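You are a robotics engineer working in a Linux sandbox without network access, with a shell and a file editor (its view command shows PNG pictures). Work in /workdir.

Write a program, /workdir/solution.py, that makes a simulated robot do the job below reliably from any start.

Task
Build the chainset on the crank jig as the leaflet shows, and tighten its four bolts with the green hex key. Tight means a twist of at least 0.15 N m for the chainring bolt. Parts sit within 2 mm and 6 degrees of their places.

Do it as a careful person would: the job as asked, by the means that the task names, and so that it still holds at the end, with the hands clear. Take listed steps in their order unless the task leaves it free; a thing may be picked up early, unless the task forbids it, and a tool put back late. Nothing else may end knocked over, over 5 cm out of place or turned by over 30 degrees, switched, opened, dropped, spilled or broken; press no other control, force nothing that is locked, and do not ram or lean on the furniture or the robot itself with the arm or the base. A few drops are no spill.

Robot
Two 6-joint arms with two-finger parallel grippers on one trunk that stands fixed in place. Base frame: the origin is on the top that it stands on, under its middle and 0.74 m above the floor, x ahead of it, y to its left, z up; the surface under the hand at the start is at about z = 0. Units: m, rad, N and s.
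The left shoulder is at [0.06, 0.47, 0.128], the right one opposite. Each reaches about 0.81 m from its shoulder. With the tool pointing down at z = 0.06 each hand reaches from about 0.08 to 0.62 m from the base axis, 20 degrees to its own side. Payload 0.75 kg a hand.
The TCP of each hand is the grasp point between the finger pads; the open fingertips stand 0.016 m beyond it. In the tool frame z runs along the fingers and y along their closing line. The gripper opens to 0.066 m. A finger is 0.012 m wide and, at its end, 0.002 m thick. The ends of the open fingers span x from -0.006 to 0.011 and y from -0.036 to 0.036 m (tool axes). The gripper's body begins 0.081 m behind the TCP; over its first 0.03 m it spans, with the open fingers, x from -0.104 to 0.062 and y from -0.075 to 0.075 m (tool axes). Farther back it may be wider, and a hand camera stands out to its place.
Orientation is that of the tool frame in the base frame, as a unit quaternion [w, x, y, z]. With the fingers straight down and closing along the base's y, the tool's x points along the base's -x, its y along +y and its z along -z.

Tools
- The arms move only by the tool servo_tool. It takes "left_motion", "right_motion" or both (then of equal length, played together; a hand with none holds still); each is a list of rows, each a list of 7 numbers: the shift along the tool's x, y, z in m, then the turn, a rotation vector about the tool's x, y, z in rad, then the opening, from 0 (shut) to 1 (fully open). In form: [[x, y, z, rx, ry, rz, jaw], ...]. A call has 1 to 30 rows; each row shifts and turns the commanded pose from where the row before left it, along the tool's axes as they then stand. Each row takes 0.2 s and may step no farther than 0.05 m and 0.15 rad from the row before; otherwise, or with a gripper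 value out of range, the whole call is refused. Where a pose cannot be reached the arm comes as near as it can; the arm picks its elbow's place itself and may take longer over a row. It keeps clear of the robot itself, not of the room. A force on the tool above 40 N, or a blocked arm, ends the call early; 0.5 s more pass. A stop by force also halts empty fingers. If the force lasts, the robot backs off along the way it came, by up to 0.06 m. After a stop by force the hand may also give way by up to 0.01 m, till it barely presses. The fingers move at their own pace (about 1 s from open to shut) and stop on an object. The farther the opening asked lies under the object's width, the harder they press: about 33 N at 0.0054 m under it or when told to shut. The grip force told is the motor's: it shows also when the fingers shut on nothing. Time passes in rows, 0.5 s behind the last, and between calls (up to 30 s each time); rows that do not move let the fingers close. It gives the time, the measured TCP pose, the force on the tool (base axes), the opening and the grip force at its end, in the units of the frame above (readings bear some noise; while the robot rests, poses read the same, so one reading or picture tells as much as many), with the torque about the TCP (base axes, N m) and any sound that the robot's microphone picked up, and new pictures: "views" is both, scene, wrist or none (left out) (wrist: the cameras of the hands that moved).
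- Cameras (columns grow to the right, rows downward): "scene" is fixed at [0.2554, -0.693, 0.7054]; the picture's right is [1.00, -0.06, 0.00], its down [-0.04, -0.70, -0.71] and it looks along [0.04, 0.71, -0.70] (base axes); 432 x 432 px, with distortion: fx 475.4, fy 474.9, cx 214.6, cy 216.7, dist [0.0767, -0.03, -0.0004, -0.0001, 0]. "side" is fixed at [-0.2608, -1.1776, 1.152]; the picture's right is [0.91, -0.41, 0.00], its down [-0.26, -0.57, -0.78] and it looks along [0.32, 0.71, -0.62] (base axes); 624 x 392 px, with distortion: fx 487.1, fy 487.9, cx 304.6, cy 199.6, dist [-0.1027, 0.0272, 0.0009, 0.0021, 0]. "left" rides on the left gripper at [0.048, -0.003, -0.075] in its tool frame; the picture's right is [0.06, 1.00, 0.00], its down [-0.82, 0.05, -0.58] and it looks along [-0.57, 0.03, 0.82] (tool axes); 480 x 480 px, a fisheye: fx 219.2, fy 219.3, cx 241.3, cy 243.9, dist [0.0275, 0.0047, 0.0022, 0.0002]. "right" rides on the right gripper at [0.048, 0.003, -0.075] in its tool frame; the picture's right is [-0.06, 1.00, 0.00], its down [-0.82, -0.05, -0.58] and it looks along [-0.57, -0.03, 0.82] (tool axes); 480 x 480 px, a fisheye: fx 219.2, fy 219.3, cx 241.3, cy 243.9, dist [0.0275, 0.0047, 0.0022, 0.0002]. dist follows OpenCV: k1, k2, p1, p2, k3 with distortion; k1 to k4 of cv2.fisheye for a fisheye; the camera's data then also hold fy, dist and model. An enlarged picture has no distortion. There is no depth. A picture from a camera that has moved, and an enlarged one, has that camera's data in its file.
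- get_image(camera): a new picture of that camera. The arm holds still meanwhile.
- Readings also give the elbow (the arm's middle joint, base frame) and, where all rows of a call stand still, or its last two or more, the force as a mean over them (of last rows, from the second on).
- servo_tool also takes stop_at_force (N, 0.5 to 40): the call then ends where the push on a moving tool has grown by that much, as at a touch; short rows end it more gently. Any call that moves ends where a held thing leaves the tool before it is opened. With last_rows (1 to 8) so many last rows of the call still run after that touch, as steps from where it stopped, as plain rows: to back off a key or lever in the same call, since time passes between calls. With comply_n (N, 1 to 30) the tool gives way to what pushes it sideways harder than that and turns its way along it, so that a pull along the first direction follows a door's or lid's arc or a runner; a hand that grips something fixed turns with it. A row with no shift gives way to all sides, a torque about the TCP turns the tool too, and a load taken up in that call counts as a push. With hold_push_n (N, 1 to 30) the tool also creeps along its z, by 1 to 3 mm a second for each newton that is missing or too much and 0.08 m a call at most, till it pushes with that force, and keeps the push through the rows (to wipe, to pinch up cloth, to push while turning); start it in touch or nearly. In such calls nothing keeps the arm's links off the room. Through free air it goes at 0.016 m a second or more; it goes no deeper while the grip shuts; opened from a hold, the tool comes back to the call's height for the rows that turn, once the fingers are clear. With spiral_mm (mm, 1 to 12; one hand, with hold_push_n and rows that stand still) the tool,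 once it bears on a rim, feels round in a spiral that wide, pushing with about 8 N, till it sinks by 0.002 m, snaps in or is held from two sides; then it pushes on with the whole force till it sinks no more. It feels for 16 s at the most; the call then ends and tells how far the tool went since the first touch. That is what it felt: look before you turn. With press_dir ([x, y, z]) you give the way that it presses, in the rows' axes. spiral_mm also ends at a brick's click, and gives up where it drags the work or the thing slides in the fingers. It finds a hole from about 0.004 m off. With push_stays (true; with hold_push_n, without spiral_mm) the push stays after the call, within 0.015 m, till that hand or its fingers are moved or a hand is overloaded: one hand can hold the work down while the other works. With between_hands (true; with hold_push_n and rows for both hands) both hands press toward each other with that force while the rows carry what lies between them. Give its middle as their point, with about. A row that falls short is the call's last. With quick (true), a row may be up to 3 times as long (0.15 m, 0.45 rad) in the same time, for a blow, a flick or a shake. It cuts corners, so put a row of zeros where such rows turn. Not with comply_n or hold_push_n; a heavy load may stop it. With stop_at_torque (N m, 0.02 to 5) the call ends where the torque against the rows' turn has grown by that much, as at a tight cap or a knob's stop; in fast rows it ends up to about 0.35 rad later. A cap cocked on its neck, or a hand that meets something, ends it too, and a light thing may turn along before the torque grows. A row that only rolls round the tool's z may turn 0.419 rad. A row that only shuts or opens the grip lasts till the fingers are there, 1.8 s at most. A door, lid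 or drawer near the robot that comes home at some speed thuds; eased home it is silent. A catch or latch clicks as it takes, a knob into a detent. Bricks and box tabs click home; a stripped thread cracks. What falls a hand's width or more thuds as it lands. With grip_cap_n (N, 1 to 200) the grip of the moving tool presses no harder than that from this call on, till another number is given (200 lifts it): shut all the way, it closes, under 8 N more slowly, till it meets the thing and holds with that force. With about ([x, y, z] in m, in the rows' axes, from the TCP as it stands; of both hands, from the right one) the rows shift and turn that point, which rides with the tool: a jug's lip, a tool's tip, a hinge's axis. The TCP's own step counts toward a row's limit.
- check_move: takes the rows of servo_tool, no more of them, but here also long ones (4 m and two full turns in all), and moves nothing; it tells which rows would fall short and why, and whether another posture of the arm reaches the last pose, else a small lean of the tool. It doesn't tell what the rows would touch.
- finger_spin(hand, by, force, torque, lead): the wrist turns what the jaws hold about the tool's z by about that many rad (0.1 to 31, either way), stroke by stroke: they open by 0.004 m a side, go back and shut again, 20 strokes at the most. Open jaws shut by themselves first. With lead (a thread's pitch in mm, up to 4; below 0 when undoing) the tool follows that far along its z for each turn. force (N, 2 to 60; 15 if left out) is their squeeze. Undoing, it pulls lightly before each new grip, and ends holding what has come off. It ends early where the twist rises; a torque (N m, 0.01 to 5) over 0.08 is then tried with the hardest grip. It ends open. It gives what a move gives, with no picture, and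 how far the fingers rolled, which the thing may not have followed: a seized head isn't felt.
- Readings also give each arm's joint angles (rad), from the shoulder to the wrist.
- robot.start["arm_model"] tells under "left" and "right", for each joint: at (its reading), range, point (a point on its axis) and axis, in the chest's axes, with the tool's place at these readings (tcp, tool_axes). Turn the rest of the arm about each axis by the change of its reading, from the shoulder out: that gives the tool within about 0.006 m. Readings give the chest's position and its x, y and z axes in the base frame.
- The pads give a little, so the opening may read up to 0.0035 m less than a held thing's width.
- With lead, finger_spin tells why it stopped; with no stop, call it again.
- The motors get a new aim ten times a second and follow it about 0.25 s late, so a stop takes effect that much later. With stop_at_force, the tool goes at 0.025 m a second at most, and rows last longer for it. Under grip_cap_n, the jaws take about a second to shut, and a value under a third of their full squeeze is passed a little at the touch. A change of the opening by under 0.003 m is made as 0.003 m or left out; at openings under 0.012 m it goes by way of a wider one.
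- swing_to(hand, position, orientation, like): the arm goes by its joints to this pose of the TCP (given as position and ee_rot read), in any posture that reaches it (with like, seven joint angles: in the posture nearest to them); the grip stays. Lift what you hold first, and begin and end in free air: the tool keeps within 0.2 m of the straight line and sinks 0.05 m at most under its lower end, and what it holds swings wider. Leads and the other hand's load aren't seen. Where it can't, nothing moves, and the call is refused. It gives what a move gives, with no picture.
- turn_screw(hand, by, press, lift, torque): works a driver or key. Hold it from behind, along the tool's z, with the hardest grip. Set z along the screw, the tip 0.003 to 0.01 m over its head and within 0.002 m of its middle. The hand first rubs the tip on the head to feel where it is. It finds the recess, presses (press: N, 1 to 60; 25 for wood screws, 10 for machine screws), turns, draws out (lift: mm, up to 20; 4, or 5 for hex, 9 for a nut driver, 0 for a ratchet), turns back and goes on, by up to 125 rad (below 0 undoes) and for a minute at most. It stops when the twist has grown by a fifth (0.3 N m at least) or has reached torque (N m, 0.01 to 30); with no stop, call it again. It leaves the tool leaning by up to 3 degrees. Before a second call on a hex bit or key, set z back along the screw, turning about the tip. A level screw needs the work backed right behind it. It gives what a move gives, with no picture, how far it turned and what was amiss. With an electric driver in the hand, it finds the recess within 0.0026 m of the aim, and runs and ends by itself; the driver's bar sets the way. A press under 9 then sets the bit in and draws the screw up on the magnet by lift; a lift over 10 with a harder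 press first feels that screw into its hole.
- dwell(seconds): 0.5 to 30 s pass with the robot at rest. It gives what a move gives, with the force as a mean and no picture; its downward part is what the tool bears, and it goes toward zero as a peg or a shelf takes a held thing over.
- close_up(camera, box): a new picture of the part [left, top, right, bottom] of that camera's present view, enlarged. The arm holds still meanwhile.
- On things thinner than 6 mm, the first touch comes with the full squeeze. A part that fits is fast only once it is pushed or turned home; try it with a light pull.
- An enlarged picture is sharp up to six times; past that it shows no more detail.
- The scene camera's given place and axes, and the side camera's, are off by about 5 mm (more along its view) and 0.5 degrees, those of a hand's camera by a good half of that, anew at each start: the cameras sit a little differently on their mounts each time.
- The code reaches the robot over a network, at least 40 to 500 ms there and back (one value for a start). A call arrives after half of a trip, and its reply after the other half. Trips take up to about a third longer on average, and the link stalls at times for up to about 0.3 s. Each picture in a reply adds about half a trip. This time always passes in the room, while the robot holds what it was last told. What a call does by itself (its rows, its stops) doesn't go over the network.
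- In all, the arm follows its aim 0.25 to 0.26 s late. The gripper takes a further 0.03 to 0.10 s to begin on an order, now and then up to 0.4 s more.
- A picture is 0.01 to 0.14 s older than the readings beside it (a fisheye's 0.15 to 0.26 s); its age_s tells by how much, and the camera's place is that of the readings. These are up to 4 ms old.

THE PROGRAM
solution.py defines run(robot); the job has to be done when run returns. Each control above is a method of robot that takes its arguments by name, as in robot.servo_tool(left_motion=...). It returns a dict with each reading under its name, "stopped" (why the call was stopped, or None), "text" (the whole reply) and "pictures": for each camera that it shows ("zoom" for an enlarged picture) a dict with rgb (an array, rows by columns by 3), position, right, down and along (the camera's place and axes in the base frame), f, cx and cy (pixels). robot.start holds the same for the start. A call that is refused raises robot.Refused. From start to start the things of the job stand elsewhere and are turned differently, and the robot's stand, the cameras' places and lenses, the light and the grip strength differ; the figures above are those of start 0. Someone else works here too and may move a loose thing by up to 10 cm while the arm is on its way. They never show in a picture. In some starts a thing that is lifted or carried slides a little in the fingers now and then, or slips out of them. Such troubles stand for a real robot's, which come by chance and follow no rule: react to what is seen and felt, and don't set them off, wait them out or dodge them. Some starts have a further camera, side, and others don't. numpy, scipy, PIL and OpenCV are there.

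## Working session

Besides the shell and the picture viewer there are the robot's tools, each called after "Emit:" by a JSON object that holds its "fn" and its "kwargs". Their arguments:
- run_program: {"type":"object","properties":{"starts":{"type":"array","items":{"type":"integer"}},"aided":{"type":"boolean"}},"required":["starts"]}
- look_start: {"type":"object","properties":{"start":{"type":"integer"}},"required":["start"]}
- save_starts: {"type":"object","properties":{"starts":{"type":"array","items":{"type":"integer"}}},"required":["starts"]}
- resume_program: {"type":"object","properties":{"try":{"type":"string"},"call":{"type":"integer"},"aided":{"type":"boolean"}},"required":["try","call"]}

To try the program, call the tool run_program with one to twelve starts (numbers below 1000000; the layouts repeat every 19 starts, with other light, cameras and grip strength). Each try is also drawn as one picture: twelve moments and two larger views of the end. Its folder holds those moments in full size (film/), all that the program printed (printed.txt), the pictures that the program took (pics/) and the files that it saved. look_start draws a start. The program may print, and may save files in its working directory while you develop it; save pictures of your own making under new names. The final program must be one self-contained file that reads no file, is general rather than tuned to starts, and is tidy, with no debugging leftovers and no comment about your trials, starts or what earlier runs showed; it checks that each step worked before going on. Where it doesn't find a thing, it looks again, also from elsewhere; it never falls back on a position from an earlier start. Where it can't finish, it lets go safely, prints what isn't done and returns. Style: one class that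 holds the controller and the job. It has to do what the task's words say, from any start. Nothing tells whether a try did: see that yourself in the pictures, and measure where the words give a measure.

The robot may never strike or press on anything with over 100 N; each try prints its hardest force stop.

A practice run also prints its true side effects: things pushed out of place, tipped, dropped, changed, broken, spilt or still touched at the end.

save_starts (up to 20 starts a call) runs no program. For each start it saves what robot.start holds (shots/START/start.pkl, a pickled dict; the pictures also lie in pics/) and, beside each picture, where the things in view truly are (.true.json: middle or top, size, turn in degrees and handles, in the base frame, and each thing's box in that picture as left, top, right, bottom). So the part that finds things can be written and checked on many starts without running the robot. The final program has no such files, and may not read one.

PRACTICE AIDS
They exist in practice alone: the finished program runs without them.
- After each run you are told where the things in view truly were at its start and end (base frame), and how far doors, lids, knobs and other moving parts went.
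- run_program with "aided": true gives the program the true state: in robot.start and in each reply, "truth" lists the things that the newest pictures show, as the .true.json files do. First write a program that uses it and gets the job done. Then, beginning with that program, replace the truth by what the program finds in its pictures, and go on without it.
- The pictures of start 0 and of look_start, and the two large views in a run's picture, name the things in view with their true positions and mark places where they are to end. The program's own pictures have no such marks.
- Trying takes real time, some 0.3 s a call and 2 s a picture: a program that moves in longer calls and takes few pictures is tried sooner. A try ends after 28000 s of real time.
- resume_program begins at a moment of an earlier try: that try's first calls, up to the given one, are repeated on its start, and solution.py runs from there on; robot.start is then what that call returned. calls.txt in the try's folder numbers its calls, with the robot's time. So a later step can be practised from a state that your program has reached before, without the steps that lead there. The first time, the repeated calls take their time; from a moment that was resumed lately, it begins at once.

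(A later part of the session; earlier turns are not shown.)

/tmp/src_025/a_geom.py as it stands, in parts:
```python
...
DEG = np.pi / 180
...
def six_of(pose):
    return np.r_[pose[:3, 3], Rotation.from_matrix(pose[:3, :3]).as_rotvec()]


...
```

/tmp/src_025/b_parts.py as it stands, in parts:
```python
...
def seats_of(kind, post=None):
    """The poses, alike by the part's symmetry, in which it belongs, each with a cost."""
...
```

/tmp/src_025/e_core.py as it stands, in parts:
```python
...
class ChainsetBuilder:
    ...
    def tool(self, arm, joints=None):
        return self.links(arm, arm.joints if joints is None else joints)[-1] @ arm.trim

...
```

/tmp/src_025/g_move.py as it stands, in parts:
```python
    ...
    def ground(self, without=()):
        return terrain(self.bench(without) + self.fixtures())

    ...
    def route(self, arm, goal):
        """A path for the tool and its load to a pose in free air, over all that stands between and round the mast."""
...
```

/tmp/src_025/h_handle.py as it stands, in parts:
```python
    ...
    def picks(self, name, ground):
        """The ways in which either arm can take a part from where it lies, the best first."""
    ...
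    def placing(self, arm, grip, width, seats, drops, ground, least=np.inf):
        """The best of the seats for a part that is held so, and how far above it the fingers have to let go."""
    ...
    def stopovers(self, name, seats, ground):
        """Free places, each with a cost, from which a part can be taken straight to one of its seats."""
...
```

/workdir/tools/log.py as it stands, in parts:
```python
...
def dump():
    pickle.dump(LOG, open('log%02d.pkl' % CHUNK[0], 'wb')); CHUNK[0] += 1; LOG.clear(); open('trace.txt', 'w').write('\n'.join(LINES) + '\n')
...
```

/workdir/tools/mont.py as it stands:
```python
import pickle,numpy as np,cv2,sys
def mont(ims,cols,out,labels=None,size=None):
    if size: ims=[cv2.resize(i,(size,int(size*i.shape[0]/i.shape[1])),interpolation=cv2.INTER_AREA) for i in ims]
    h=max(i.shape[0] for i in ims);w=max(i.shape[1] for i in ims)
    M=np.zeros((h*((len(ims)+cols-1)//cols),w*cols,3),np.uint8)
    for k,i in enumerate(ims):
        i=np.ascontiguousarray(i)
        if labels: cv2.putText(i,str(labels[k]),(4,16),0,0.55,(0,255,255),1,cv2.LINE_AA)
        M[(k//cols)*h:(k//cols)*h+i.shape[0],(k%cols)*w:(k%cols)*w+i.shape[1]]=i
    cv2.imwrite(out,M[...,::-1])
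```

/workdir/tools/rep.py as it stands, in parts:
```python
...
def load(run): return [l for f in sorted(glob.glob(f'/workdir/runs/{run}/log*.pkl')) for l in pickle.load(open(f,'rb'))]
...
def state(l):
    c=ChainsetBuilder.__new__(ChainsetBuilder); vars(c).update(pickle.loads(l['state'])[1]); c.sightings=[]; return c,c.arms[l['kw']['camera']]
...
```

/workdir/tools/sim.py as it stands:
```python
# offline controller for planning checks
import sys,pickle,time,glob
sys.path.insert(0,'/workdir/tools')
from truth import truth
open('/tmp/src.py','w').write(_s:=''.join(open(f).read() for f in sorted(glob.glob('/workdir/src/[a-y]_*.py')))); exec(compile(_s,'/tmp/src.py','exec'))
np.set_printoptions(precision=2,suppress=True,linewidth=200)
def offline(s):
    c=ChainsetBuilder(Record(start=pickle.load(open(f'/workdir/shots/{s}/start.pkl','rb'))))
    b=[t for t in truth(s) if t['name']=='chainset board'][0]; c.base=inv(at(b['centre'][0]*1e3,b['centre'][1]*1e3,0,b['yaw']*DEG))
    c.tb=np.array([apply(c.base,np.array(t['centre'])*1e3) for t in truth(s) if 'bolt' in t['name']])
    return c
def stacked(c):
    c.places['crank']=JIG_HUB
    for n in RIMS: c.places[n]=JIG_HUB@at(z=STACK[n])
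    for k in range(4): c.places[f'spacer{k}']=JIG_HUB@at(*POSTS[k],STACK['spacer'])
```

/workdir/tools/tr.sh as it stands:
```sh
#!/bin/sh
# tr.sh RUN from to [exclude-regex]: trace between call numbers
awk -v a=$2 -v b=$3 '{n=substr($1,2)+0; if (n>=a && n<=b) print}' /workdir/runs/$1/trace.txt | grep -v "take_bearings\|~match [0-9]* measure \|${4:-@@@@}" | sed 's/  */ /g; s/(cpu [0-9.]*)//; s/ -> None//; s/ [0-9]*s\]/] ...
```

Emit:
{"fn": "run_program", "kwargs": {"starts": [5,7,8,12,16,17], "aided": true}}

```text
start 5: the program ran to its end; ended at 1913 s after 1097 calls; force stops 0; side effects: none; picture: runs/025_start5/film.png
truly, at the start (base frame, m): crank arm middle [0.418, 0.04, 0.037], turned -95.0 degrees; chain guard middle [0.41, 0.303, 0.028], turned -95.0 degrees; big chainring middle [0.374, -0.186, 0.026], turned -95.0 degrees; small chainring middle [0.241, 0.277, 0.026], turned -95.0 degrees; chainring spacer middle [0.24, -0.145, 0.023], turned -95.0 degrees; chainring spacer middle [0.237, -0.181, 0.023], turned -95.0 degrees; chainring spacer middle [0.234, -0.217, 0.023], turned -95.0 degrees; chainring spacer middle [0.231, -0.252, 0.023], turned -95.0 degrees; chainring bolt middle [0.252, 0.153, 0.018], turned 175.0 degrees; chainring bolt middle [0.279, -0.199, 0.018], turned 22.0 degrees; chainring bolt middle [0.152, -0.266, 0.018], turned 56.0 degrees; chainring bolt middle [0.261, -0.255, 0.018], turned -36.0 degrees; hex key middle [0.279, -0.299, 0.064], turned -5.0 degrees; chainset board middle [0.318, 0.044, 0.024], turned -95.0 degrees; crank jig middle [0.24, 0.011, 0.032], turned -95.0 degrees; chainset leaflet middle [0.599, 0.016, 0.133], turned -95.0 degrees
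truly, at the end (base frame, m): crank arm middle [0.241, 0.013, 0.055], turned -95.0 degrees; chain guard middle [0.247, 0.084, 0.057], turned -95.0 degrees; big chainring middle [0.247, 0.084, 0.062], turned -95.0 degrees; small chainring middle [0.247, 0.084, 0.07], turned -95.0 degrees; chainring spacer middle [0.276, 0.108, 0.066], turned 72.0 degrees; chainring spacer middle [0.223, 0.113, 0.066], turned 140.0 degrees; chainring spacer middle [0.272, 0.055, 0.066], turned 28.0 degrees; chainring bolt middle [0.276, 0.109, 0.071], turned -23.0 degrees; chainring bolt middle [0.218, 0.06, 0.071], turned -67.0 degrees; chainring bolt middle [0.222, 0.113, 0.071], turned 131.0 degrees; chainring bolt middle [0.271, 0.055, 0.071], turned -80.0 degrees; hex key middle [0.28, -0.3, 0.064], turned -4.0 degrees; scrap tray middle [0.348, -0.671, 0.013], turned -95.0 degrees; chainset board middle [0.318, 0.044, 0.024], turned -95.0 degrees; rusty bearing middle [0.324, -0.774, 0.024], turned 85.0 degrees; chainset leaflet middle [0.599, 0.016, 0.133], turned -95.0 degrees
The chainset is built and its four bolts are tight.
real 3668 cpu 173 mishaps 0

start 7: the program ran to its end; ended at 2526 s after 1357 calls; force stops 0; side effects: none; picture: runs/025_start7/film.png
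truly, at the start (base frame, m): crank arm middle [0.48, -0.009, 0.037], turned -96.0 degrees; chain guard middle [0.479, 0.254, 0.028], turned -96.0 degrees; big chainring middle [0.429, -0.234, 0.026], turned -96.0 degrees; small chainring middle [0.31, 0.233, 0.026], turned -96.0 degrees; chainring spacer middle [0.296, -0.188, 0.023], turned -96.0 degrees; chainring spacer middle [0.292, -0.224, 0.023], turned -96.0 degrees; chainring spacer middle [0.288, -0.26, 0.023], turned -96.0 degrees; chainring spacer middle [0.284, -0.296, 0.023], turned -96.0 degrees; chainring bolt middle [0.388, -0.097, 0.018], turned -151.0 degrees; chainring bolt middle [0.212, -0.09, 0.018], turned 95.0 degrees; chainring bolt middle [0.314, -0.379, 0.006], turned -171.0 degrees; chainring bolt middle [0.372, -0.013, 0.018], turned -161.0 degrees; hex key middle [0.331, -0.343, 0.064], turned -6.0 degrees; crank jig middle [0.301, -0.033, 0.032], turned -96.0 degrees; chainset board middle [0.38, -0.002, 0.024], turned -96.0 degrees; chainset leaflet middle [0.66, -0.036, 0.133], turned -96.0 degrees
truly, at the end (base frame, m): crank arm middle [0.301, -0.029, 0.055], turned -97.0 degrees; chain guard middle [0.31, 0.042, 0.057], turned -96.0 degrees; big chainring middle [0.31, 0.042, 0.062], turned -97.0 degrees; small chainring middle [0.31, 0.042, 0.07], turned -96.0 degrees; chainring spacer middle [0.339, 0.065, 0.066], turned 49.0 degrees; chainring spacer middle [0.287, 0.071, 0.066], turned 35.0 degrees; chainring spacer middle [0.333, 0.012, 0.066], turned 19.0 degrees; chainring spacer middle [0.28, 0.018, 0.066], turned -164.0 degrees; chainring bolt middle [0.286, 0.071, 0.071], turned 153.0 degrees; chainring bolt middle [0.28, 0.018, 0.071], turned 127.0 degrees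; chainring bolt middle [0.339, 0.065, 0.071], turned 130.0 degrees; chainring bolt middle [0.333, 0.012, 0.071], turned -117.0 degrees; hex key middle [0.331, -0.343, 0.064], turned -7.0 degrees; scrap tray middle [0.389, -0.717, 0.013], turned -96.0 degrees; crank jig middle [0.301, -0.033, 0.032], turned -97.0 degrees
The chainset is built and its four bolts are tight.
real 4731 cpu 244 mishaps 2

start 8: the program ran to its end; ended at 2236 s after 1094 calls; force stops 0; side effects: none; picture: runs/025_start8/film.png
truly, at the start (base frame, m): crank arm middle [0.431, 0.018, 0.037], turned -91.0 degrees; chain guard middle [0.405, 0.279, 0.028], turned -91.0 degrees; big chainring middle [0.402, -0.211, 0.026], turned -91.0 degrees; small chainring middle [0.239, 0.242, 0.026], turned -91.0 degrees; chainring spacer middle [0.266, -0.178, 0.023], turned -91.0 degrees; chainring spacer middle [0.265, -0.214, 0.023], turned -91.0 degrees; chainring spacer middle [0.264, -0.25, 0.023], turned -91.0 degrees; chainring spacer middle [0.264, -0.286, 0.023], turned -91.0 degrees; chainring bolt middle [0.289, -0.365, 0.007], turned -14.0 degrees; chainring bolt middle [0.211, -0.331, 0.018], turned 136.0 degrees; chainring bolt middle [0.179, -0.074, 0.018], turned 166.0 degrees; chainring bolt middle [0.156, -0.194, 0.007], turned -124.0 degrees; hex key middle [0.315, -0.329, 0.064], turned -1.0 degrees; chainset board middle [0.331, 0.016, 0.024], turned -91.0 degrees; crank jig middle [0.255, -0.023, 0.032], turned -91.0 degrees; chainset leaflet middle [0.608, 0.023, 0.133], turned -90.0 degrees
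truly, at the end (base frame, m): crank arm middle [0.255, -0.019, 0.055], turned -91.0 degrees; chain guard middle [0.257, 0.051, 0.057], turned -91.0 degrees; big chainring middle [0.257, 0.052, 0.062], turned -91.0 degrees; small chainring middle [0.257, 0.052, 0.07], turned -91.0 degrees; chainring spacer middle [0.284, 0.078, 0.066], turned 174.0 degrees; chainring spacer middle [0.231, 0.079, 0.066], turned -169.0 degrees; chainring spacer middle [0.283, 0.025, 0.066], turned -166.0 degrees; chainring spacer middle [0.23, 0.025, 0.066], turned -161.0 degrees; chainring bolt middle [0.23, 0.079, 0.071], turned 47.0 degrees; chainring bolt middle [0.283, 0.024, 0.071], turned -95.0 degrees; chainring bolt middle [0.284, 0.078, 0.071], turned 51.0 degrees; chainring bolt middle [0.229, 0.025, 0.071], turned -75.0 degrees; hex key middle [0.316, -0.33, 0.064], turned -1.0 degrees; scrap tray middle [0.409, -0.696, 0.013], turned -91.0 degrees; chainset board middle [0.331, 0.015, 0.024], turned -91.0 degrees; crank jig middle [0.255, -0.023, 0.032], turned -91.0 degrees
The chainset is built and its four bolts are tight.
real 3907 cpu 174 mishaps 0

start 12: the program ran to its end; ended at 2399 s after 1277 calls; force stops 1, the hardest at 44 N; side effects: none; picture: runs/025_start12/film.png
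truly, at the start (base frame, m): crank arm middle [0.45, -0.001, 0.037], turned -95.0 degrees; chain guard middle [0.442, 0.262, 0.028], turned -95.0 degrees; big chainring middle [0.405, -0.227, 0.026], turned -95.0 degrees; small chainring middle [0.273, 0.236, 0.026], turned -95.0 degrees; chainring spacer middle [0.271, -0.185, 0.023], turned -95.0 degrees; chainring spacer middle [0.268, -0.221, 0.023], turned -95.0 degrees; chainring spacer middle [0.265, -0.257, 0.023], turned -95.0 degrees; chainring spacer middle [0.262, -0.293, 0.023], turned -95.0 degrees; chainring bolt middle [0.23, -0.313, 0.018], turned -4.0 degrees; chainring bolt middle [0.367, 0.041, 0.018], turned 75.0 degrees; chainring bolt middle [0.229, -0.221, 0.018], turned 129.0 degrees; chainring bolt middle [0.175, -0.309, 0.018], turned 22.0 degrees; hex key middle [0.31, -0.339, 0.064], turned -5.0 degrees; crank jig middle [0.271, -0.03, 0.032], turned -95.0 degrees; chainset board middle [0.35, 0.004, 0.024], turned -95.0 degrees; chainset leaflet middle [0.631, 0.005, 0.133], turned -93.0 degrees
truly, at the end (base frame, m): crank arm middle [0.271, -0.026, 0.055], turned -95.0 degrees; chain guard middle [0.278, 0.045, 0.057], turned -96.0 degrees; big chainring middle [0.278, 0.045, 0.062], turned -95.0 degrees; small chainring middle [0.278, 0.046, 0.07], turned -95.0 degrees; chainring spacer middle [0.307, 0.069, 0.066], turned 50.0 degrees; chainring spacer middle [0.254, 0.074, 0.066], turned 27.0 degrees; chainring spacer middle [0.302, 0.016, 0.066], turned 5.0 degrees; chainring spacer middle [0.249, 0.021, 0.066], turned -6.0 degrees; chainring bolt middle [0.307, 0.069, 0.071], turned -74.0 degrees; chainring bolt middle [0.249, 0.021, 0.071], turned 132.0 degrees; chainring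 bolt middle [0.254, 0.074, 0.071], turned 69.0 degrees; chainring bolt middle [0.302, 0.016, 0.071], turned -51.0 degrees; hex key middle [0.311, -0.338, 0.064], turned -5.0 degrees; scrap tray middle [0.379, -0.711, 0.013], turned -95.0 degrees; crank jig middle [0.271, -0.029, 0.032], turned -95.0 degrees; chainset board middle [0.349, 0.004, 0.024], turned -95.0 degrees
The chainset is built and its four bolts are tight.
real 4111 cpu 237 mishaps 1

start 16: the program ran to its end; ended at 1772 s after 793 calls; force stops 0; side effects: none; picture: runs/025_start16/film.png
truly, at the start (base frame, m): crank arm middle [0.445, 0.009, 0.037], turned -92.0 degrees; chain guard middle [0.425, 0.271, 0.028], turned -92.0 degrees; big chainring middle [0.411, -0.219, 0.026], turned -92.0 degrees; small chainring middle [0.257, 0.237, 0.026], turned -92.0 degrees; chainring spacer middle [0.275, -0.184, 0.023], turned -92.0 degrees; chainring spacer middle [0.274, -0.22, 0.023], turned -92.0 degrees; chainring spacer middle [0.273, -0.256, 0.023], turned -92.0 degrees; chainring spacer middle [0.271, -0.292, 0.023], turned -92.0 degrees; chainring bolt middle [0.118, -0.147, 0.006], turned 165.0 degrees; chainring bolt middle [0.335, 0.034, 0.018], turned 95.0 degrees; chainring bolt middle [0.309, -0.374, 0.009], turned 120.0 degrees; chainring bolt middle [0.224, -0.328, 0.018], turned 136.0 degrees; hex key middle [0.322, -0.336, 0.064], turned -2.0 degrees; crank jig middle [0.268, -0.028, 0.032], turned -92.0 degrees; chainset board middle [0.345, 0.009, 0.024], turned -92.0 degrees; chainset leaflet middle [0.625, 0.021, 0.133], turned -94.0 degrees
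truly, at the end (base frame, m): crank arm middle [0.268, -0.024, 0.055], turned -92.0 degrees; chain guard middle [0.271, 0.046, 0.058], turned -92.0 degrees; big chainring middle [0.271, 0.047, 0.063], turned -92.0 degrees; small chainring middle [0.271, 0.047, 0.071], turned -92.0 degrees; chainring spacer middle [0.298, 0.072, 0.067], turned 173.0 degrees; chainring spacer middle [0.245, 0.075, 0.067], turned -176.0 degrees; chainring spacer middle [0.296, 0.019, 0.067], turned -166.0 degrees; chainring spacer middle [0.243, 0.021, 0.067], turned -161.0 degrees; chainring bolt middle [0.245, 0.075, 0.072], turned -132.0 degrees; chainring bolt middle [0.243, 0.021, 0.071], turned -95.0 degrees; chainring bolt middle [0.374, -0.033, 0.021], turned -86.0 degrees; chainring bolt middle [0.297, 0.019, 0.071], turned 64.0 degrees; hex key middle [0.322, -0.336, 0.064], turned -2.0 degrees; scrap tray middle [0.408, -0.704, 0.013], turned -92.0 degrees; crank jig middle [0.268, -0.029, 0.032], turned -92.0 degrees; chainset board middle [0.345, 0.009, 0.024], turned -92.0 degrees
Gave up, as it took too many tries. Not done: starting bolt1, tightening bolt0, tightening bolt2, tightening bolt3, tightening bolt1, putting the key back, checking the chainset
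real 2379 cpu 269 mishaps 0

start 17: the program ran to its end; ended at 2650 s after 1264 calls; force stops 0; side effects: none; picture: runs/025_start17/film.png
truly, at the start (base frame, m): crank arm middle [0.461, 0.0, 0.037], turned -96.0 degrees; chain guard middle [0.46, 0.263, 0.028], turned -96.0 degrees; big chainring middle [0.411, -0.225, 0.026], turned -96.0 degrees; small chainring middle [0.291, 0.241, 0.026], turned -96.0 degrees; chainring spacer middle [0.278, -0.18, 0.023], turned -96.0 degrees; chainring spacer middle [0.274, -0.216, 0.023], turned -96.0 degrees; chainring spacer middle [0.27, -0.251, 0.023], turned -96.0 degrees; chainring spacer middle [0.266, -0.287, 0.023], turned -96.0 degrees; chainring bolt middle [0.255, -0.345, 0.018], turned 134.0 degrees; chainring bolt middle [0.14, -0.047, 0.006], turned 81.0 degrees; chainring bolt middle [0.161, -0.356, 0.007], turned -128.0 degrees; chainring bolt middle [0.298, -0.26, 0.018], turned -160.0 degrees; hex key middle [0.313, -0.335, 0.064], turned -6.0 degrees; crank jig middle [0.282, -0.024, 0.032], turned -96.0 degrees; chainset board middle [0.361, 0.007, 0.024], turned -96.0 degrees; chainset leaflet middle [0.643, -0.018, 0.133], turned -95.0 degrees
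truly, at the end (base frame, m): crank arm middle [0.283, -0.021, 0.055], turned -97.0 degrees; chain guard middle [0.292, 0.05, 0.057], turned -97.0 degrees; big chainring middle [0.292, 0.05, 0.062], turned -97.0 degrees; small chainring middle [0.292, 0.05, 0.07], turned -97.0 degrees; chainring spacer middle [0.322, 0.074, 0.066], turned 60.0 degrees; chainring spacer middle [0.269, 0.08, 0.066], turned 33.0 degrees; chainring spacer middle [0.315, 0.02, 0.066], turned 175.0 degrees; chainring spacer middle [0.262, 0.026, 0.066], turned 5.0 degrees; chainring bolt middle [0.315, 0.02, 0.071], turned -59.0 degrees; chainring bolt middle [0.322, 0.074, 0.071], turned 125.0 degrees; chainring bolt middle [0.262, 0.027, 0.071], turned 164.0 degrees; chainring bolt middle [0.268, 0.08, 0.071], turned 155.0 degrees; hex key middle [0.315, -0.335, 0.064], turned -6.0 degrees; scrap tray middle [0.372, -0.708, 0.013], turned -96.0 degrees; crank jig middle [0.283, -0.024, 0.032], turned -96.0 degrees; chainset board middle [0.362, 0.007, 0.024], turned -96.0 degrees
The chainset is built and its four bolts are tight.
real 4897 cpu 195 mishaps 0
```

```bash
cd /workdir
cp -r src /tmp/src_025; cat runs/025_start*/trace.txt | grep DRAW | sed 's/  */ /g' | awk '{k=$5" "$6; n[k]++; if($7>0.6) s[k]++} END{for(k in n) print k, s[k]+0, n[k]}' | sort; grep DRAW runs/025_start*/trace.txt | sed 's/  */ /g; s/runs.025_//; s/.trace.txt//' | awk '$7>0.6' | head -40; grep -c "NOT IN" runs/025_start*/trace.txt;  grep DRAW runs/025_start*/trace.txt | sed 's/  */ /g' | awk '$7<0.6{print $8,$9,$10,$12}' | python3 -c "
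import sys,numpy as np
a=np.loadtxt(sys.stdin); print(np.percentile(a,[0,10,50,90,100],axis=0))"; grep "MISHAP\|HALT" runs/025_start*/trace.txt | cut -c1-230
```

```text
A new 1 20
B new 0 17
B rec 0 1
C new 0 17
D new 0 19
E new 0 18
start17:[927 1960s] DRAW bolt2 A new 2.00 3.00 0.01 0.60 rise 4.48 (0.60 -2.10 -9.00) 0.20
runs/025_start12/trace.txt:0
runs/025_start16/trace.txt:0
runs/025_start17/trace.txt:1
runs/025_start5/trace.txt:1
runs/025_start7/trace.txt:1
runs/025_start8/trace.txt:2
[[-1.   -1.18  0.37  0.61]
 [ 3.   -1.01  0.41  4.78]
 [ 5.   -0.48  0.48  6.85]
 [ 7.    0.28  0.55  8.94]
 [ 9.    0.41  0.62 10.49]]
runs/025_start12/trace.txt:[377 705s]    HALT servo_tool stopped in row 5 (right hand): the force on the tool passed its limit at 44 N (the readings are from after the stop); the commanded pose is now the measured one play<steer<s
runs/025_start12/trace.txt:[377 705s]    MISHAP the right arm did not finish a move in sink
runs/025_start7/trace.txt:[621 1206s]   MISHAP bolt1 is no longer where it was in take
runs/025_start7/trace.txt:[741 1438s]   MISHAP key has moved in take
```

```bash
cd /workdir && sed -n '/tightening bolt2/,/tightening bolt3/p' runs/025_start5/trace.txt | grep "twist\|DRAW" | sed 's/  */ /g' | awk '/twist/{printf "%s:%s@%s ", $4,$6,$8} /DRAW/{print "\n" $5,$6,$7}' | cut -c1-420; sed -n '/starting bolt1/,$p' runs/025_start16/trace.txt | grep -v "~match\|travel\|check_load\|measure \|jaw\|settle\|sink\|start_bolt" | sed 's/  */ /g; s/(cpu [0-9.]*)//' | cut -c1-190 | head -50
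```

```text
0.30:0.00@-1.99 0.30:-0.02@-1.69 0.30:0.02@-1.38 0.30:-0.01@-1.09 0.30:0.01@-0.79 0.30:0.00@-0.49 0.30:0.02@-0.19 0.30:0.01@0.11 0.30:-0.03@0.40 0.30:0.05@0.69 0.30:0.04@0.99 0.30:0.05@1.29 0.30:0.05@1.59 0.30:0.03@1.89 0.30:0.05@2.19 0.30:0.29@2.48 0.10:0.32@2.57 0.10:0.40@2.67 0.10:0.51@2.76 -0.14:-0.06@2.66 -0.04:-0.02@2.63 -0.04:-0.24@2.60 0.06:0.00@2.63 
C new 0.00
0.10:0.04@2.72 0.10:0.52@2.80 -0.14:-0.04@2.70 -0.04:-0.20@2.66 0.06:-0.01@2.70 
D new 0.00
0.10:0.41@2.77 0.10:0.57@2.87 -0.15:-0.03@2.76 -0.04:-0.12@2.73 -0.04:-0.33@2.70 0.09:0.05@2.76 
E new 0.00
0.10:0.28@2.84 0.10:0.57@2.91 -0.16:-0.05@2.80 
A new 0.00
0.10:0.22@2.89 0.10:0.62@2.96 -0.16:-0.03@2.84 -0.04:-0.04@2.80 -0.04:-0.24@2.78 0.06:0.00@2.81 
B new 0.00
[547 1186s] CHECKPOINT 16 starting bolt1
[547 1186s] plan bolt1 ((<-61.9 -48.1 69.0 y0 t0.0> 0) ..36) 4 -> None 
[547 1186s] plan bolt1 ((<-61.9 -48.1 69.0 y0 t0.0> 0) ..348) -> None 
[547 1186s] >take pick(right bolt1 cost 0.24 w13 gap5.0 tool<392.8 -19.1 14.9 y-165 t150.0>)
[551 1204s] identify right pic551 bolt1 [383.99 -21.47 8.58] 7.50 -> (<384.2 -21.4 18.9 y-1 t179.3> 0.89) 
[553 1208s] identify right pic553 bolt1 [384.31 -21.36 7.94] 1.75 -> (<383.8 -21.7 19.4 y1 t179.3> 0.89) 
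[564 1225s] grip right bolt1 [ 9.47 0.09 1.18 -0.04 -29.34 -0.12]
[564 1225s] >lay_down right ((<-108.4 22.9 18.5 y40 t90.0> 0.21) ..312)
[567 1238s] >let_go right
[570 1244s] >search (bolt1)
[571 1248s] hover [120. 24. 12.] 280 0 -> right 
[573 1248s] identify right pic573 bolt1 [116.56 30.88 17. ] 10 -> (<116.3 31.9 30.6 y1 t179.7> 0.91) 
[574 1248s] identify right pic574 bolt1 [-64.39 88.25 17. ] 10 -> (<-77.2 92.3 30.9 y0 t178.6> 0.20) 
[575 1248s] identify right pic575 bolt1 [-80.57 105.91 17. ] 10 -> (<-76.0 114.1 14.8 y-40 t71.3> 0.22) 
[576 1248s] identify right pic576 bolt1 [-102.64 151.51 17. ] 10 -> (<-101.7 148.6 17.1 y-179 t90.2> 0.17) 
[577 1256s] hover [116.39 31.91 19.57] 190 0 -> right 
[578 1256s] identify right pic578 bolt1 [116.39 31.91 19.57] 12 -> (<116.0 31.9 31.3 y0 t179.7> 0.92) 
[578 1256s] =search True
[578 1256s] plan bolt1 ((<-61.9 -48.1 69.0 y0 t0.0> 0) ..36) 4 -> None 
[578 1256s] plan bolt1 ((<-61.9 -48.1 69.0 y0 t0.0> 0) ..348) -> None 
[578 1256s] >take pick(right bolt1 cost 0.00 w13 gap5.0 tool<113.8 34.1 27.9 y-45 t180.0>)
[580 1270s] identify right pic580 bolt1 [116.06 31.89 20.3 ] 7.50 -> (<116.4 32.2 30.7 y-0 t179.9> 0.72) 
[582 1273s] identify right pic582 bolt1 [116.45 32.23 19.68] 1.75 -> (<116.2 32.3 30.8 y0 t179.9> 0.58) 
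[588 1282s] grip right bolt1 [ 2.73 0.12 -2.97 -0.02 0.12 0.12]
[588 1282s] >lay_down right ((<-108.4 22.9 18.5 y40 t90.0> 0.21) ..312)
[590 1288s] >let_go right
[593 1293s] >search (bolt1)
[594 1299s] hover [80. 56. 12.] 280 0 -> right 
[596 1299s] identify right pic596 bolt1 [83.97 56.98 17. ] 10 -> (<83.3 58.2 30.9 y0 t180.0> 0.93) 
[597 1299s] identify right pic597 bolt1 [-60.33 96.74 17. ] 10 -> (<-76.1 114.3 14.5 y-41 t71.1> 0.24) 
[598 1299s] identify right pic598 bolt1 [288.63 3.98 17. ] 10 -> (<298.7 1.4 16.1 y173 t70.6> 0.15) 
[599 1308s] hover [83.31 58.2 19.94] 190 0 -> right 
[600 1308s] identify right pic600 bolt1 [83.31 58.2 19.94] 12 -> (<82.5 58.2 31.5 y0 t179.9> 0.93) 
[600 1308s] =search True
[600 1308s] plan bolt1 ((<-61.9 -48.1 69.0 y0 t0.0> 0) ..36) 4 -> None 
[600 1308s] plan bolt1 ((<-61.9 -48.1 69.0 y0 t0.0> 0) ..348) -> None 
[600 1308s] >take pick(right bolt1 cost 0.00 w13 gap5.0 tool<80.3 60.4 28.1 y-45 t180.0>)
[602 1322s] identify right pic602 bolt1 [82.53 58.17 20.53] 7.50 -> (<82.3 57.3 31.3 y0 t180.0> 0.70) 
[604 1324s] identify right pic604 bolt1 [82.27 57.34 20.31] 1.75 -> (<82.1 57.3 31.3 y1 t179.7> 0.55) 
[611 1336s] grip right bolt1 [ 3.84 0.03 -3.15 -0.11 0.22 -1.3 ]
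[611 1336s] >lay_down right ((<-108.4 22.9 18.5 y40 t90.0> 0.21) ..312)
[614 1342s] >let_go right
[617 1348s] >search (bolt1)
[618 1354s] hover [80. 56. 12.] 280 0 -> right 
[620 1354s] identify right pic620 bolt1 [82.48 58.46 17. ] 10 -> (<82.7 60.0 30.9 y-0 t180.0> 0.92) 
[621 1354s] identify right pic621 bolt1 [-60.33 95.26 17. ] 10 -> (<-76.8 114.4 14.6 y-40 t71.4> 0.22) 
[622 1354s] identify right pic622 bolt1 [310.67 -12.21 17. ] 10 -> (<301.6 -24.9 19.0 y-4 t90.1> 0.18) 
[623 1362s] hover [82.68 60.04 19.92] 190 0 -> right 
[624 1362s] identify right pic624 bolt1 [82.68 60.04 19.92] 12 -> (<81.6 59.8 31.7 y-0 t179.8> 0.92) 
[624 1362s] =search True
```

```bash
cd /workdir && export OMP_NUM_THREADS=1; cat > /tmp/p.py <<'EOF'
exec(open('/workdir/tools/rep.py').read())
L=load('025_start16'); l=[l for l in L if l['kind']=='close_up' and l['n']==580][0]; c,arm=state(l); pickle.dump(l,open('/tmp/l16.pkl','wb'))
g=c.ground(['bolt1']); P=c.picks('bolt1',g); S=c.stopovers('bolt1',seats_of('bolt',1),g)
print(len(P),len(S),sum(s[1]<9 for s in S))
seen=set()
for k,p in enumerate(P):
    lean=round(np.arccos(-p.tool[2,2])/DEG)*np.sign(p.tool[2,0])
    if lean not in seen:
        seen.add(lean); print(k,lean,p.cost,c.placing(p.arm,p.grip,p.width,S,(0,),g).cost,six_of(p.grip))
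import re,collections
print(collections.Counter(m for r in glob.glob('runs/025*') for l in load(r[5:]) if 'r' in l for m in re.findall(r'(?i)[^\n]*(?:sound|crack|thud|click)[^\n]*',l['r'].get('text',''))))
EOF
python3 /tmp/p.py; tools/tr.sh 025_start12 362 392 "travel\|check_load"; tools/tr.sh 025_start7 618 621; tools/tr.sh 025_start7 738 745
```

```text
538 312 217
0 -0.0 0.003578554651923738 inf [ 3.14  0.01 -3.45  0.    0.    0.01]
16 15.0 0.10284574969892564 inf [ 6.76  0.01 -1.84  0.   -0.26  0.  ]
17 -15.0 0.10566294622086699 inf [-0.48  0.01 -1.8   0.42 -0.    3.11]
57 30.0 0.2506434342923094 inf [10.19  0.06  0.51  0.   -0.52  0.01]
64 -45.0 0.37274612553610864 inf [-6.72 -0.06  3.56 -1.2  -0.   -2.9 ]
65 -38.0 0.38416493422990905 inf [-5.46 -0.04  2.08 -1.03 -0.   -2.96]
75 -30.0 0.5679756447853525 inf [-3.84 -0.04  0.54 -0.82 -0.   -3.03]
Counter()
[362] >let_go left
[363] jaw left 27.50 -> 27.60 F 0.10
[365] jaw left 46 -> 45.60 F 0.10
[366] measure left pic366 small <-35.0 -75.0 69.0 y0 t0.0> (0.60 0.60 2 0.02 0.02 0.01) -> (<-35.3 -74.7 69.7 y0 t0.0> 0.66) 
[366] check_seat left small <-35.0 -75.0 69.0 y0 t0.0> -> True 
[366] =fit_on True
[366] CHECKPOINT 13 starting bolt0
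[366] >start_bolt bolt0
[366] plan bolt0 ((<-8.1 -48.1 69.0 y0 t0.0> 0) ..36) 4 -> pick(right bolt0 cost 2.76 w13 gap2.5 tool<316.5 -152.0 29.1 y29 t165.0>) 
[366] >take pick(right bolt0 cost 2.76 w13 gap2.5 tool<316.5 -152.0 29.1 y29 t165.0>)
[370] measure right pic370 bolt0 <333.9 -142.5 18.5 y-150 t90.0> (0.40 0.40 0.20 0.02 0.02 0.06) -> (<333.8 -142.4 18.9 y-151 t89.9> 0.47) 
[370] identify right pic370 bolt0 [ 324.46 -147.62 18.54] 7.50 -> (<333.8 -142.4 18.9 y-151 t89.9> 0.46) 
[372] measure right pic372 bolt0 <333.7 -142.4 18.5 y-150 t90.0> (0.40 0.40 0.20 0.02 0.02 0.06) -> (<333.8 -142.4 18.8 y-151 t90.2> 0.47) 
[372] identify right pic372 bolt0 [ 324.19 -147.67 18.9 ] 1.75 -> (<333.8 -142.4 18.8 y-151 t90.2> 0.44) 
[374] settle right True 1 [-5.03 1.72 9.01]
[377] HALT servo_tool stopped in row 5 (right hand): the force on the tool passed its limit at 44 N (the readings are from after the stop); the commanded pose is now the 
[377] MISHAP the right arm did not finish a move in sink
[377] >recover
[380] >start_bolt bolt0
[380] plan bolt0 ((<-8.1 -48.1 69.0 y0 t0.0> 0) ..36) 4 -> pick(right bolt0 cost 3.45 w13 gap2.5 tool<312.8 -153.9 29.6 y29 t150.0>) 
[380] >take pick(right bolt0 cost 3.45 w13 gap2.5 tool<312.8 -153.9 29.6 y29 t150.0>)
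[382] measure right pic382 bolt0 <334.3 -142.0 18.5 y-150 t90.0> (0.40 0.40 0.20 0.02 0.02 0.06) -> (<334.2 -142.4 18.1 y-153 t88.7> 0.46) 
[382] identify right pic382 bolt0 [ 324.19 -147.71 18.75] 7.50 -> (<334.2 -142.4 18.1 y-153 t88.7> 0.57) 
[384] measure right pic384 bolt0 <334.2 -141.9 18.5 y-150 t90.0> (0.40 0.40 0.20 0.02 0.02 0.06) -> (<334.2 -142.4 18.0 y-153 t88.8> 0.42) 
[384] identify right pic384 bolt0 [ 324.34 -147.29 18.35] 1.75 -> (<334.2 -142.4 18.0 y-153 t88.8> 0.52) 
[387] settle right True 2 [-4.52 0.8 8.67]
[388] sink right 1 [ 0.78 0.46 -0.65] F (0.00 -1.00 2.60)
[389] jaw right 0 -> 11.80 F 31.90
[391] ~match 391 measure_grip bolt0 score 0.49 n 204 strain 0.57 [-0.2 0.04 0.22 0.99 1.13 -0.2 ]
[391] ~match 391 measure_grip bolt0 score 0.48 n 203 strain 0.32 [-0.19 0.02 0.2 0.57 1.13 -0.49]
[391] grip right bolt0 [ 15.02 -0.07 19.95 -0.27 -121.09 -0.52]
[391] =start_bolt False
[391] >start_bolt bolt0
[391] >fit_on right ((<-8.1 -48.1 69.0 y0 t0.0> 0) ..36)
[391] >approach right ((<-8.1 -48.1 69.0 y0 t0.0> 0) ..36) (0) 16
[618] measure right pic618 bolt1 <392.3 -20.3 6.5 y-170 t90.0> (0.40 0.40 0.20 0.02 0.02 0.06) -> (<392.0 -20.1 5.9 y-166 t87.6> 0.43) 
[618] identify right pic618 bolt1 [380.69 -22.98 6.68] 12 -> (<392.0 -20.1 5.9 y-166 t87.6> 0.45) 
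[618] =search True
[618] =start_bolt False
[618] >start_bolt bolt1
[618] plan bolt1 ((<-61.9 -48.1 69.0 y0 t0.0> 0) ..36) 4 
[618] plan bolt1 ((<-61.9 -48.1 69.0 y0 t0.0> 0) ..348) -> pick(right bolt1 cost 1.52 w13 gap5.0 tool<388.9 -20.9 18.1 y14 t135.0>) 
[618] >take pick(right bolt1 cost 1.52 w13 gap5.0 tool<388.9 -20.9 18.1 y14 t135.0>)
[620] travel right <388.9 -20.9 60.1 y14 t135.0> 
[621] measure right pic621 bolt1 <371.0 -24.9 6.5 y-90 t90.0> (0.40 0.40 0.20 0.02 0.02 0.06) -> (<369.4 -24.5 6.8 y-94 t89.3> 0.14) 
[621] identify right pic621 bolt1 [381.35 -22.76 6.39] 7.50 -> (<369.4 -24.5 6.8 y-94 t89.3> 0.16) 
[621] MISHAP bolt1 is no longer where it was in take
[621] >recover
[739] travel left <-396.9 -57.6 218.3 y-82 t179.8> 
[740] travel right <393.8 37.2 105.5 y-160 t90.0> 
[741] measure right pic741 key <345.0 -10.0 12.0 y0 t0.0> [3. 3. 1.5 0.02 0.02 0.06] -> (<339.9 -12.1 9.8 y6 t1.4> 0.63) 
[741] MISHAP key has moved in take
[741] >recover
[744] >tighten bolt0
[744] plan key ((<345.0 -10.0 12.0 y0 t0.0> 0)) -> pick(right key cost 0.85 w19 gap5.0 tool<348.6 21.2 102.7 y-164 t88.7>) 
[744] >take pick(right key cost 0.85 w19 gap5.0 tool<348.6 21.2 102.7 y-164 t88.7>)
[745] travel right <389.0 32.8 101.8 y-164 t88.7> 
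```

```bash
cd /workdir; wc -l src/*; ls; cat build.sh
```

```text
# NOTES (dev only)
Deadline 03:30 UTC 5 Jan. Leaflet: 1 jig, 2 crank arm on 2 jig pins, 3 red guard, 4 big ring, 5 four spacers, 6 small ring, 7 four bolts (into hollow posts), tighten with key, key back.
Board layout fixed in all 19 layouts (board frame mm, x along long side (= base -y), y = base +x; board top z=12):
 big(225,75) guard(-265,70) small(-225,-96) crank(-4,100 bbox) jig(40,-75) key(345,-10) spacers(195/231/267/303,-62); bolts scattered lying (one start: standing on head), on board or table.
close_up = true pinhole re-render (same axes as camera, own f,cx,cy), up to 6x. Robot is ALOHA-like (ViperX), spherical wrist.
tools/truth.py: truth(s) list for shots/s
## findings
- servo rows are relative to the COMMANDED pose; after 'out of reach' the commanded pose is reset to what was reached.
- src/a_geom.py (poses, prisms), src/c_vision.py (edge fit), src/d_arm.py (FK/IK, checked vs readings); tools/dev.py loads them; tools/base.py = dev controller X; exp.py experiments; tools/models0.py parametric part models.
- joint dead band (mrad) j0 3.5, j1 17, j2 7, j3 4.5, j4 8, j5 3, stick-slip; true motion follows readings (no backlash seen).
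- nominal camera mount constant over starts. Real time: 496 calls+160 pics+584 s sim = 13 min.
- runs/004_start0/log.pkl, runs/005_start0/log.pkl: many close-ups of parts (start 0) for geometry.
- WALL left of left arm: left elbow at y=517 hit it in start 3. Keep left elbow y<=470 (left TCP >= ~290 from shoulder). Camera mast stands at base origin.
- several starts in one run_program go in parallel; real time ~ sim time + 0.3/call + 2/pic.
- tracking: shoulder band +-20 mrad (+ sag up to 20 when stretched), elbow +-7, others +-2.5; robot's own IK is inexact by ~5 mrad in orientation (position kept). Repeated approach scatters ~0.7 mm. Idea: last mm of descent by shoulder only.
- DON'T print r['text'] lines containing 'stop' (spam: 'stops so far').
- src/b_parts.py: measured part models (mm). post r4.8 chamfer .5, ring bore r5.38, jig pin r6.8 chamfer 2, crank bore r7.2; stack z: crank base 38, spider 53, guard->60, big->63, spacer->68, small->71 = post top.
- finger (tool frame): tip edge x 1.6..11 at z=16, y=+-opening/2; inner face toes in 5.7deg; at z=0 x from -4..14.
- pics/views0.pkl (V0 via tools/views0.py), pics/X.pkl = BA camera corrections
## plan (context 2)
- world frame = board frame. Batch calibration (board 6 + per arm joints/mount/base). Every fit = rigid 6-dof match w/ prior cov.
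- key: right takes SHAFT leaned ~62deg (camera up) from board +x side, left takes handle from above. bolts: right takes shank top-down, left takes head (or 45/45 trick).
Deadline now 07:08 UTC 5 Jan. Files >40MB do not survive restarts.
   210 src/a_geom.py
   160 src/b_parts.py
   272 src/c_vision.py
   234 src/d_arm.py
   123 src/e_core.py
   248 src/f_look.py
   183 src/g_move.py
   238 src/h_handle.py
   146 src/i_bolts.py
    73 src/j_job.py
     2 src/z_run.py
  1889 total
build.sh
exp.py
pics
runs
shots
solution.py
src
start0
tools
#!/bin/sh
# usage: build.sh exp.py  (dev build) | build.sh (final build)
cd /workdir
if [ -n "$1" ]; then cat src/[a-y]_*.py tools/log.py "$1" > solution.py; else cat src/*.py > solution.py; fi
python3 -c "import ast;ast.parse(open('/workdir/solution.py').read())"
```

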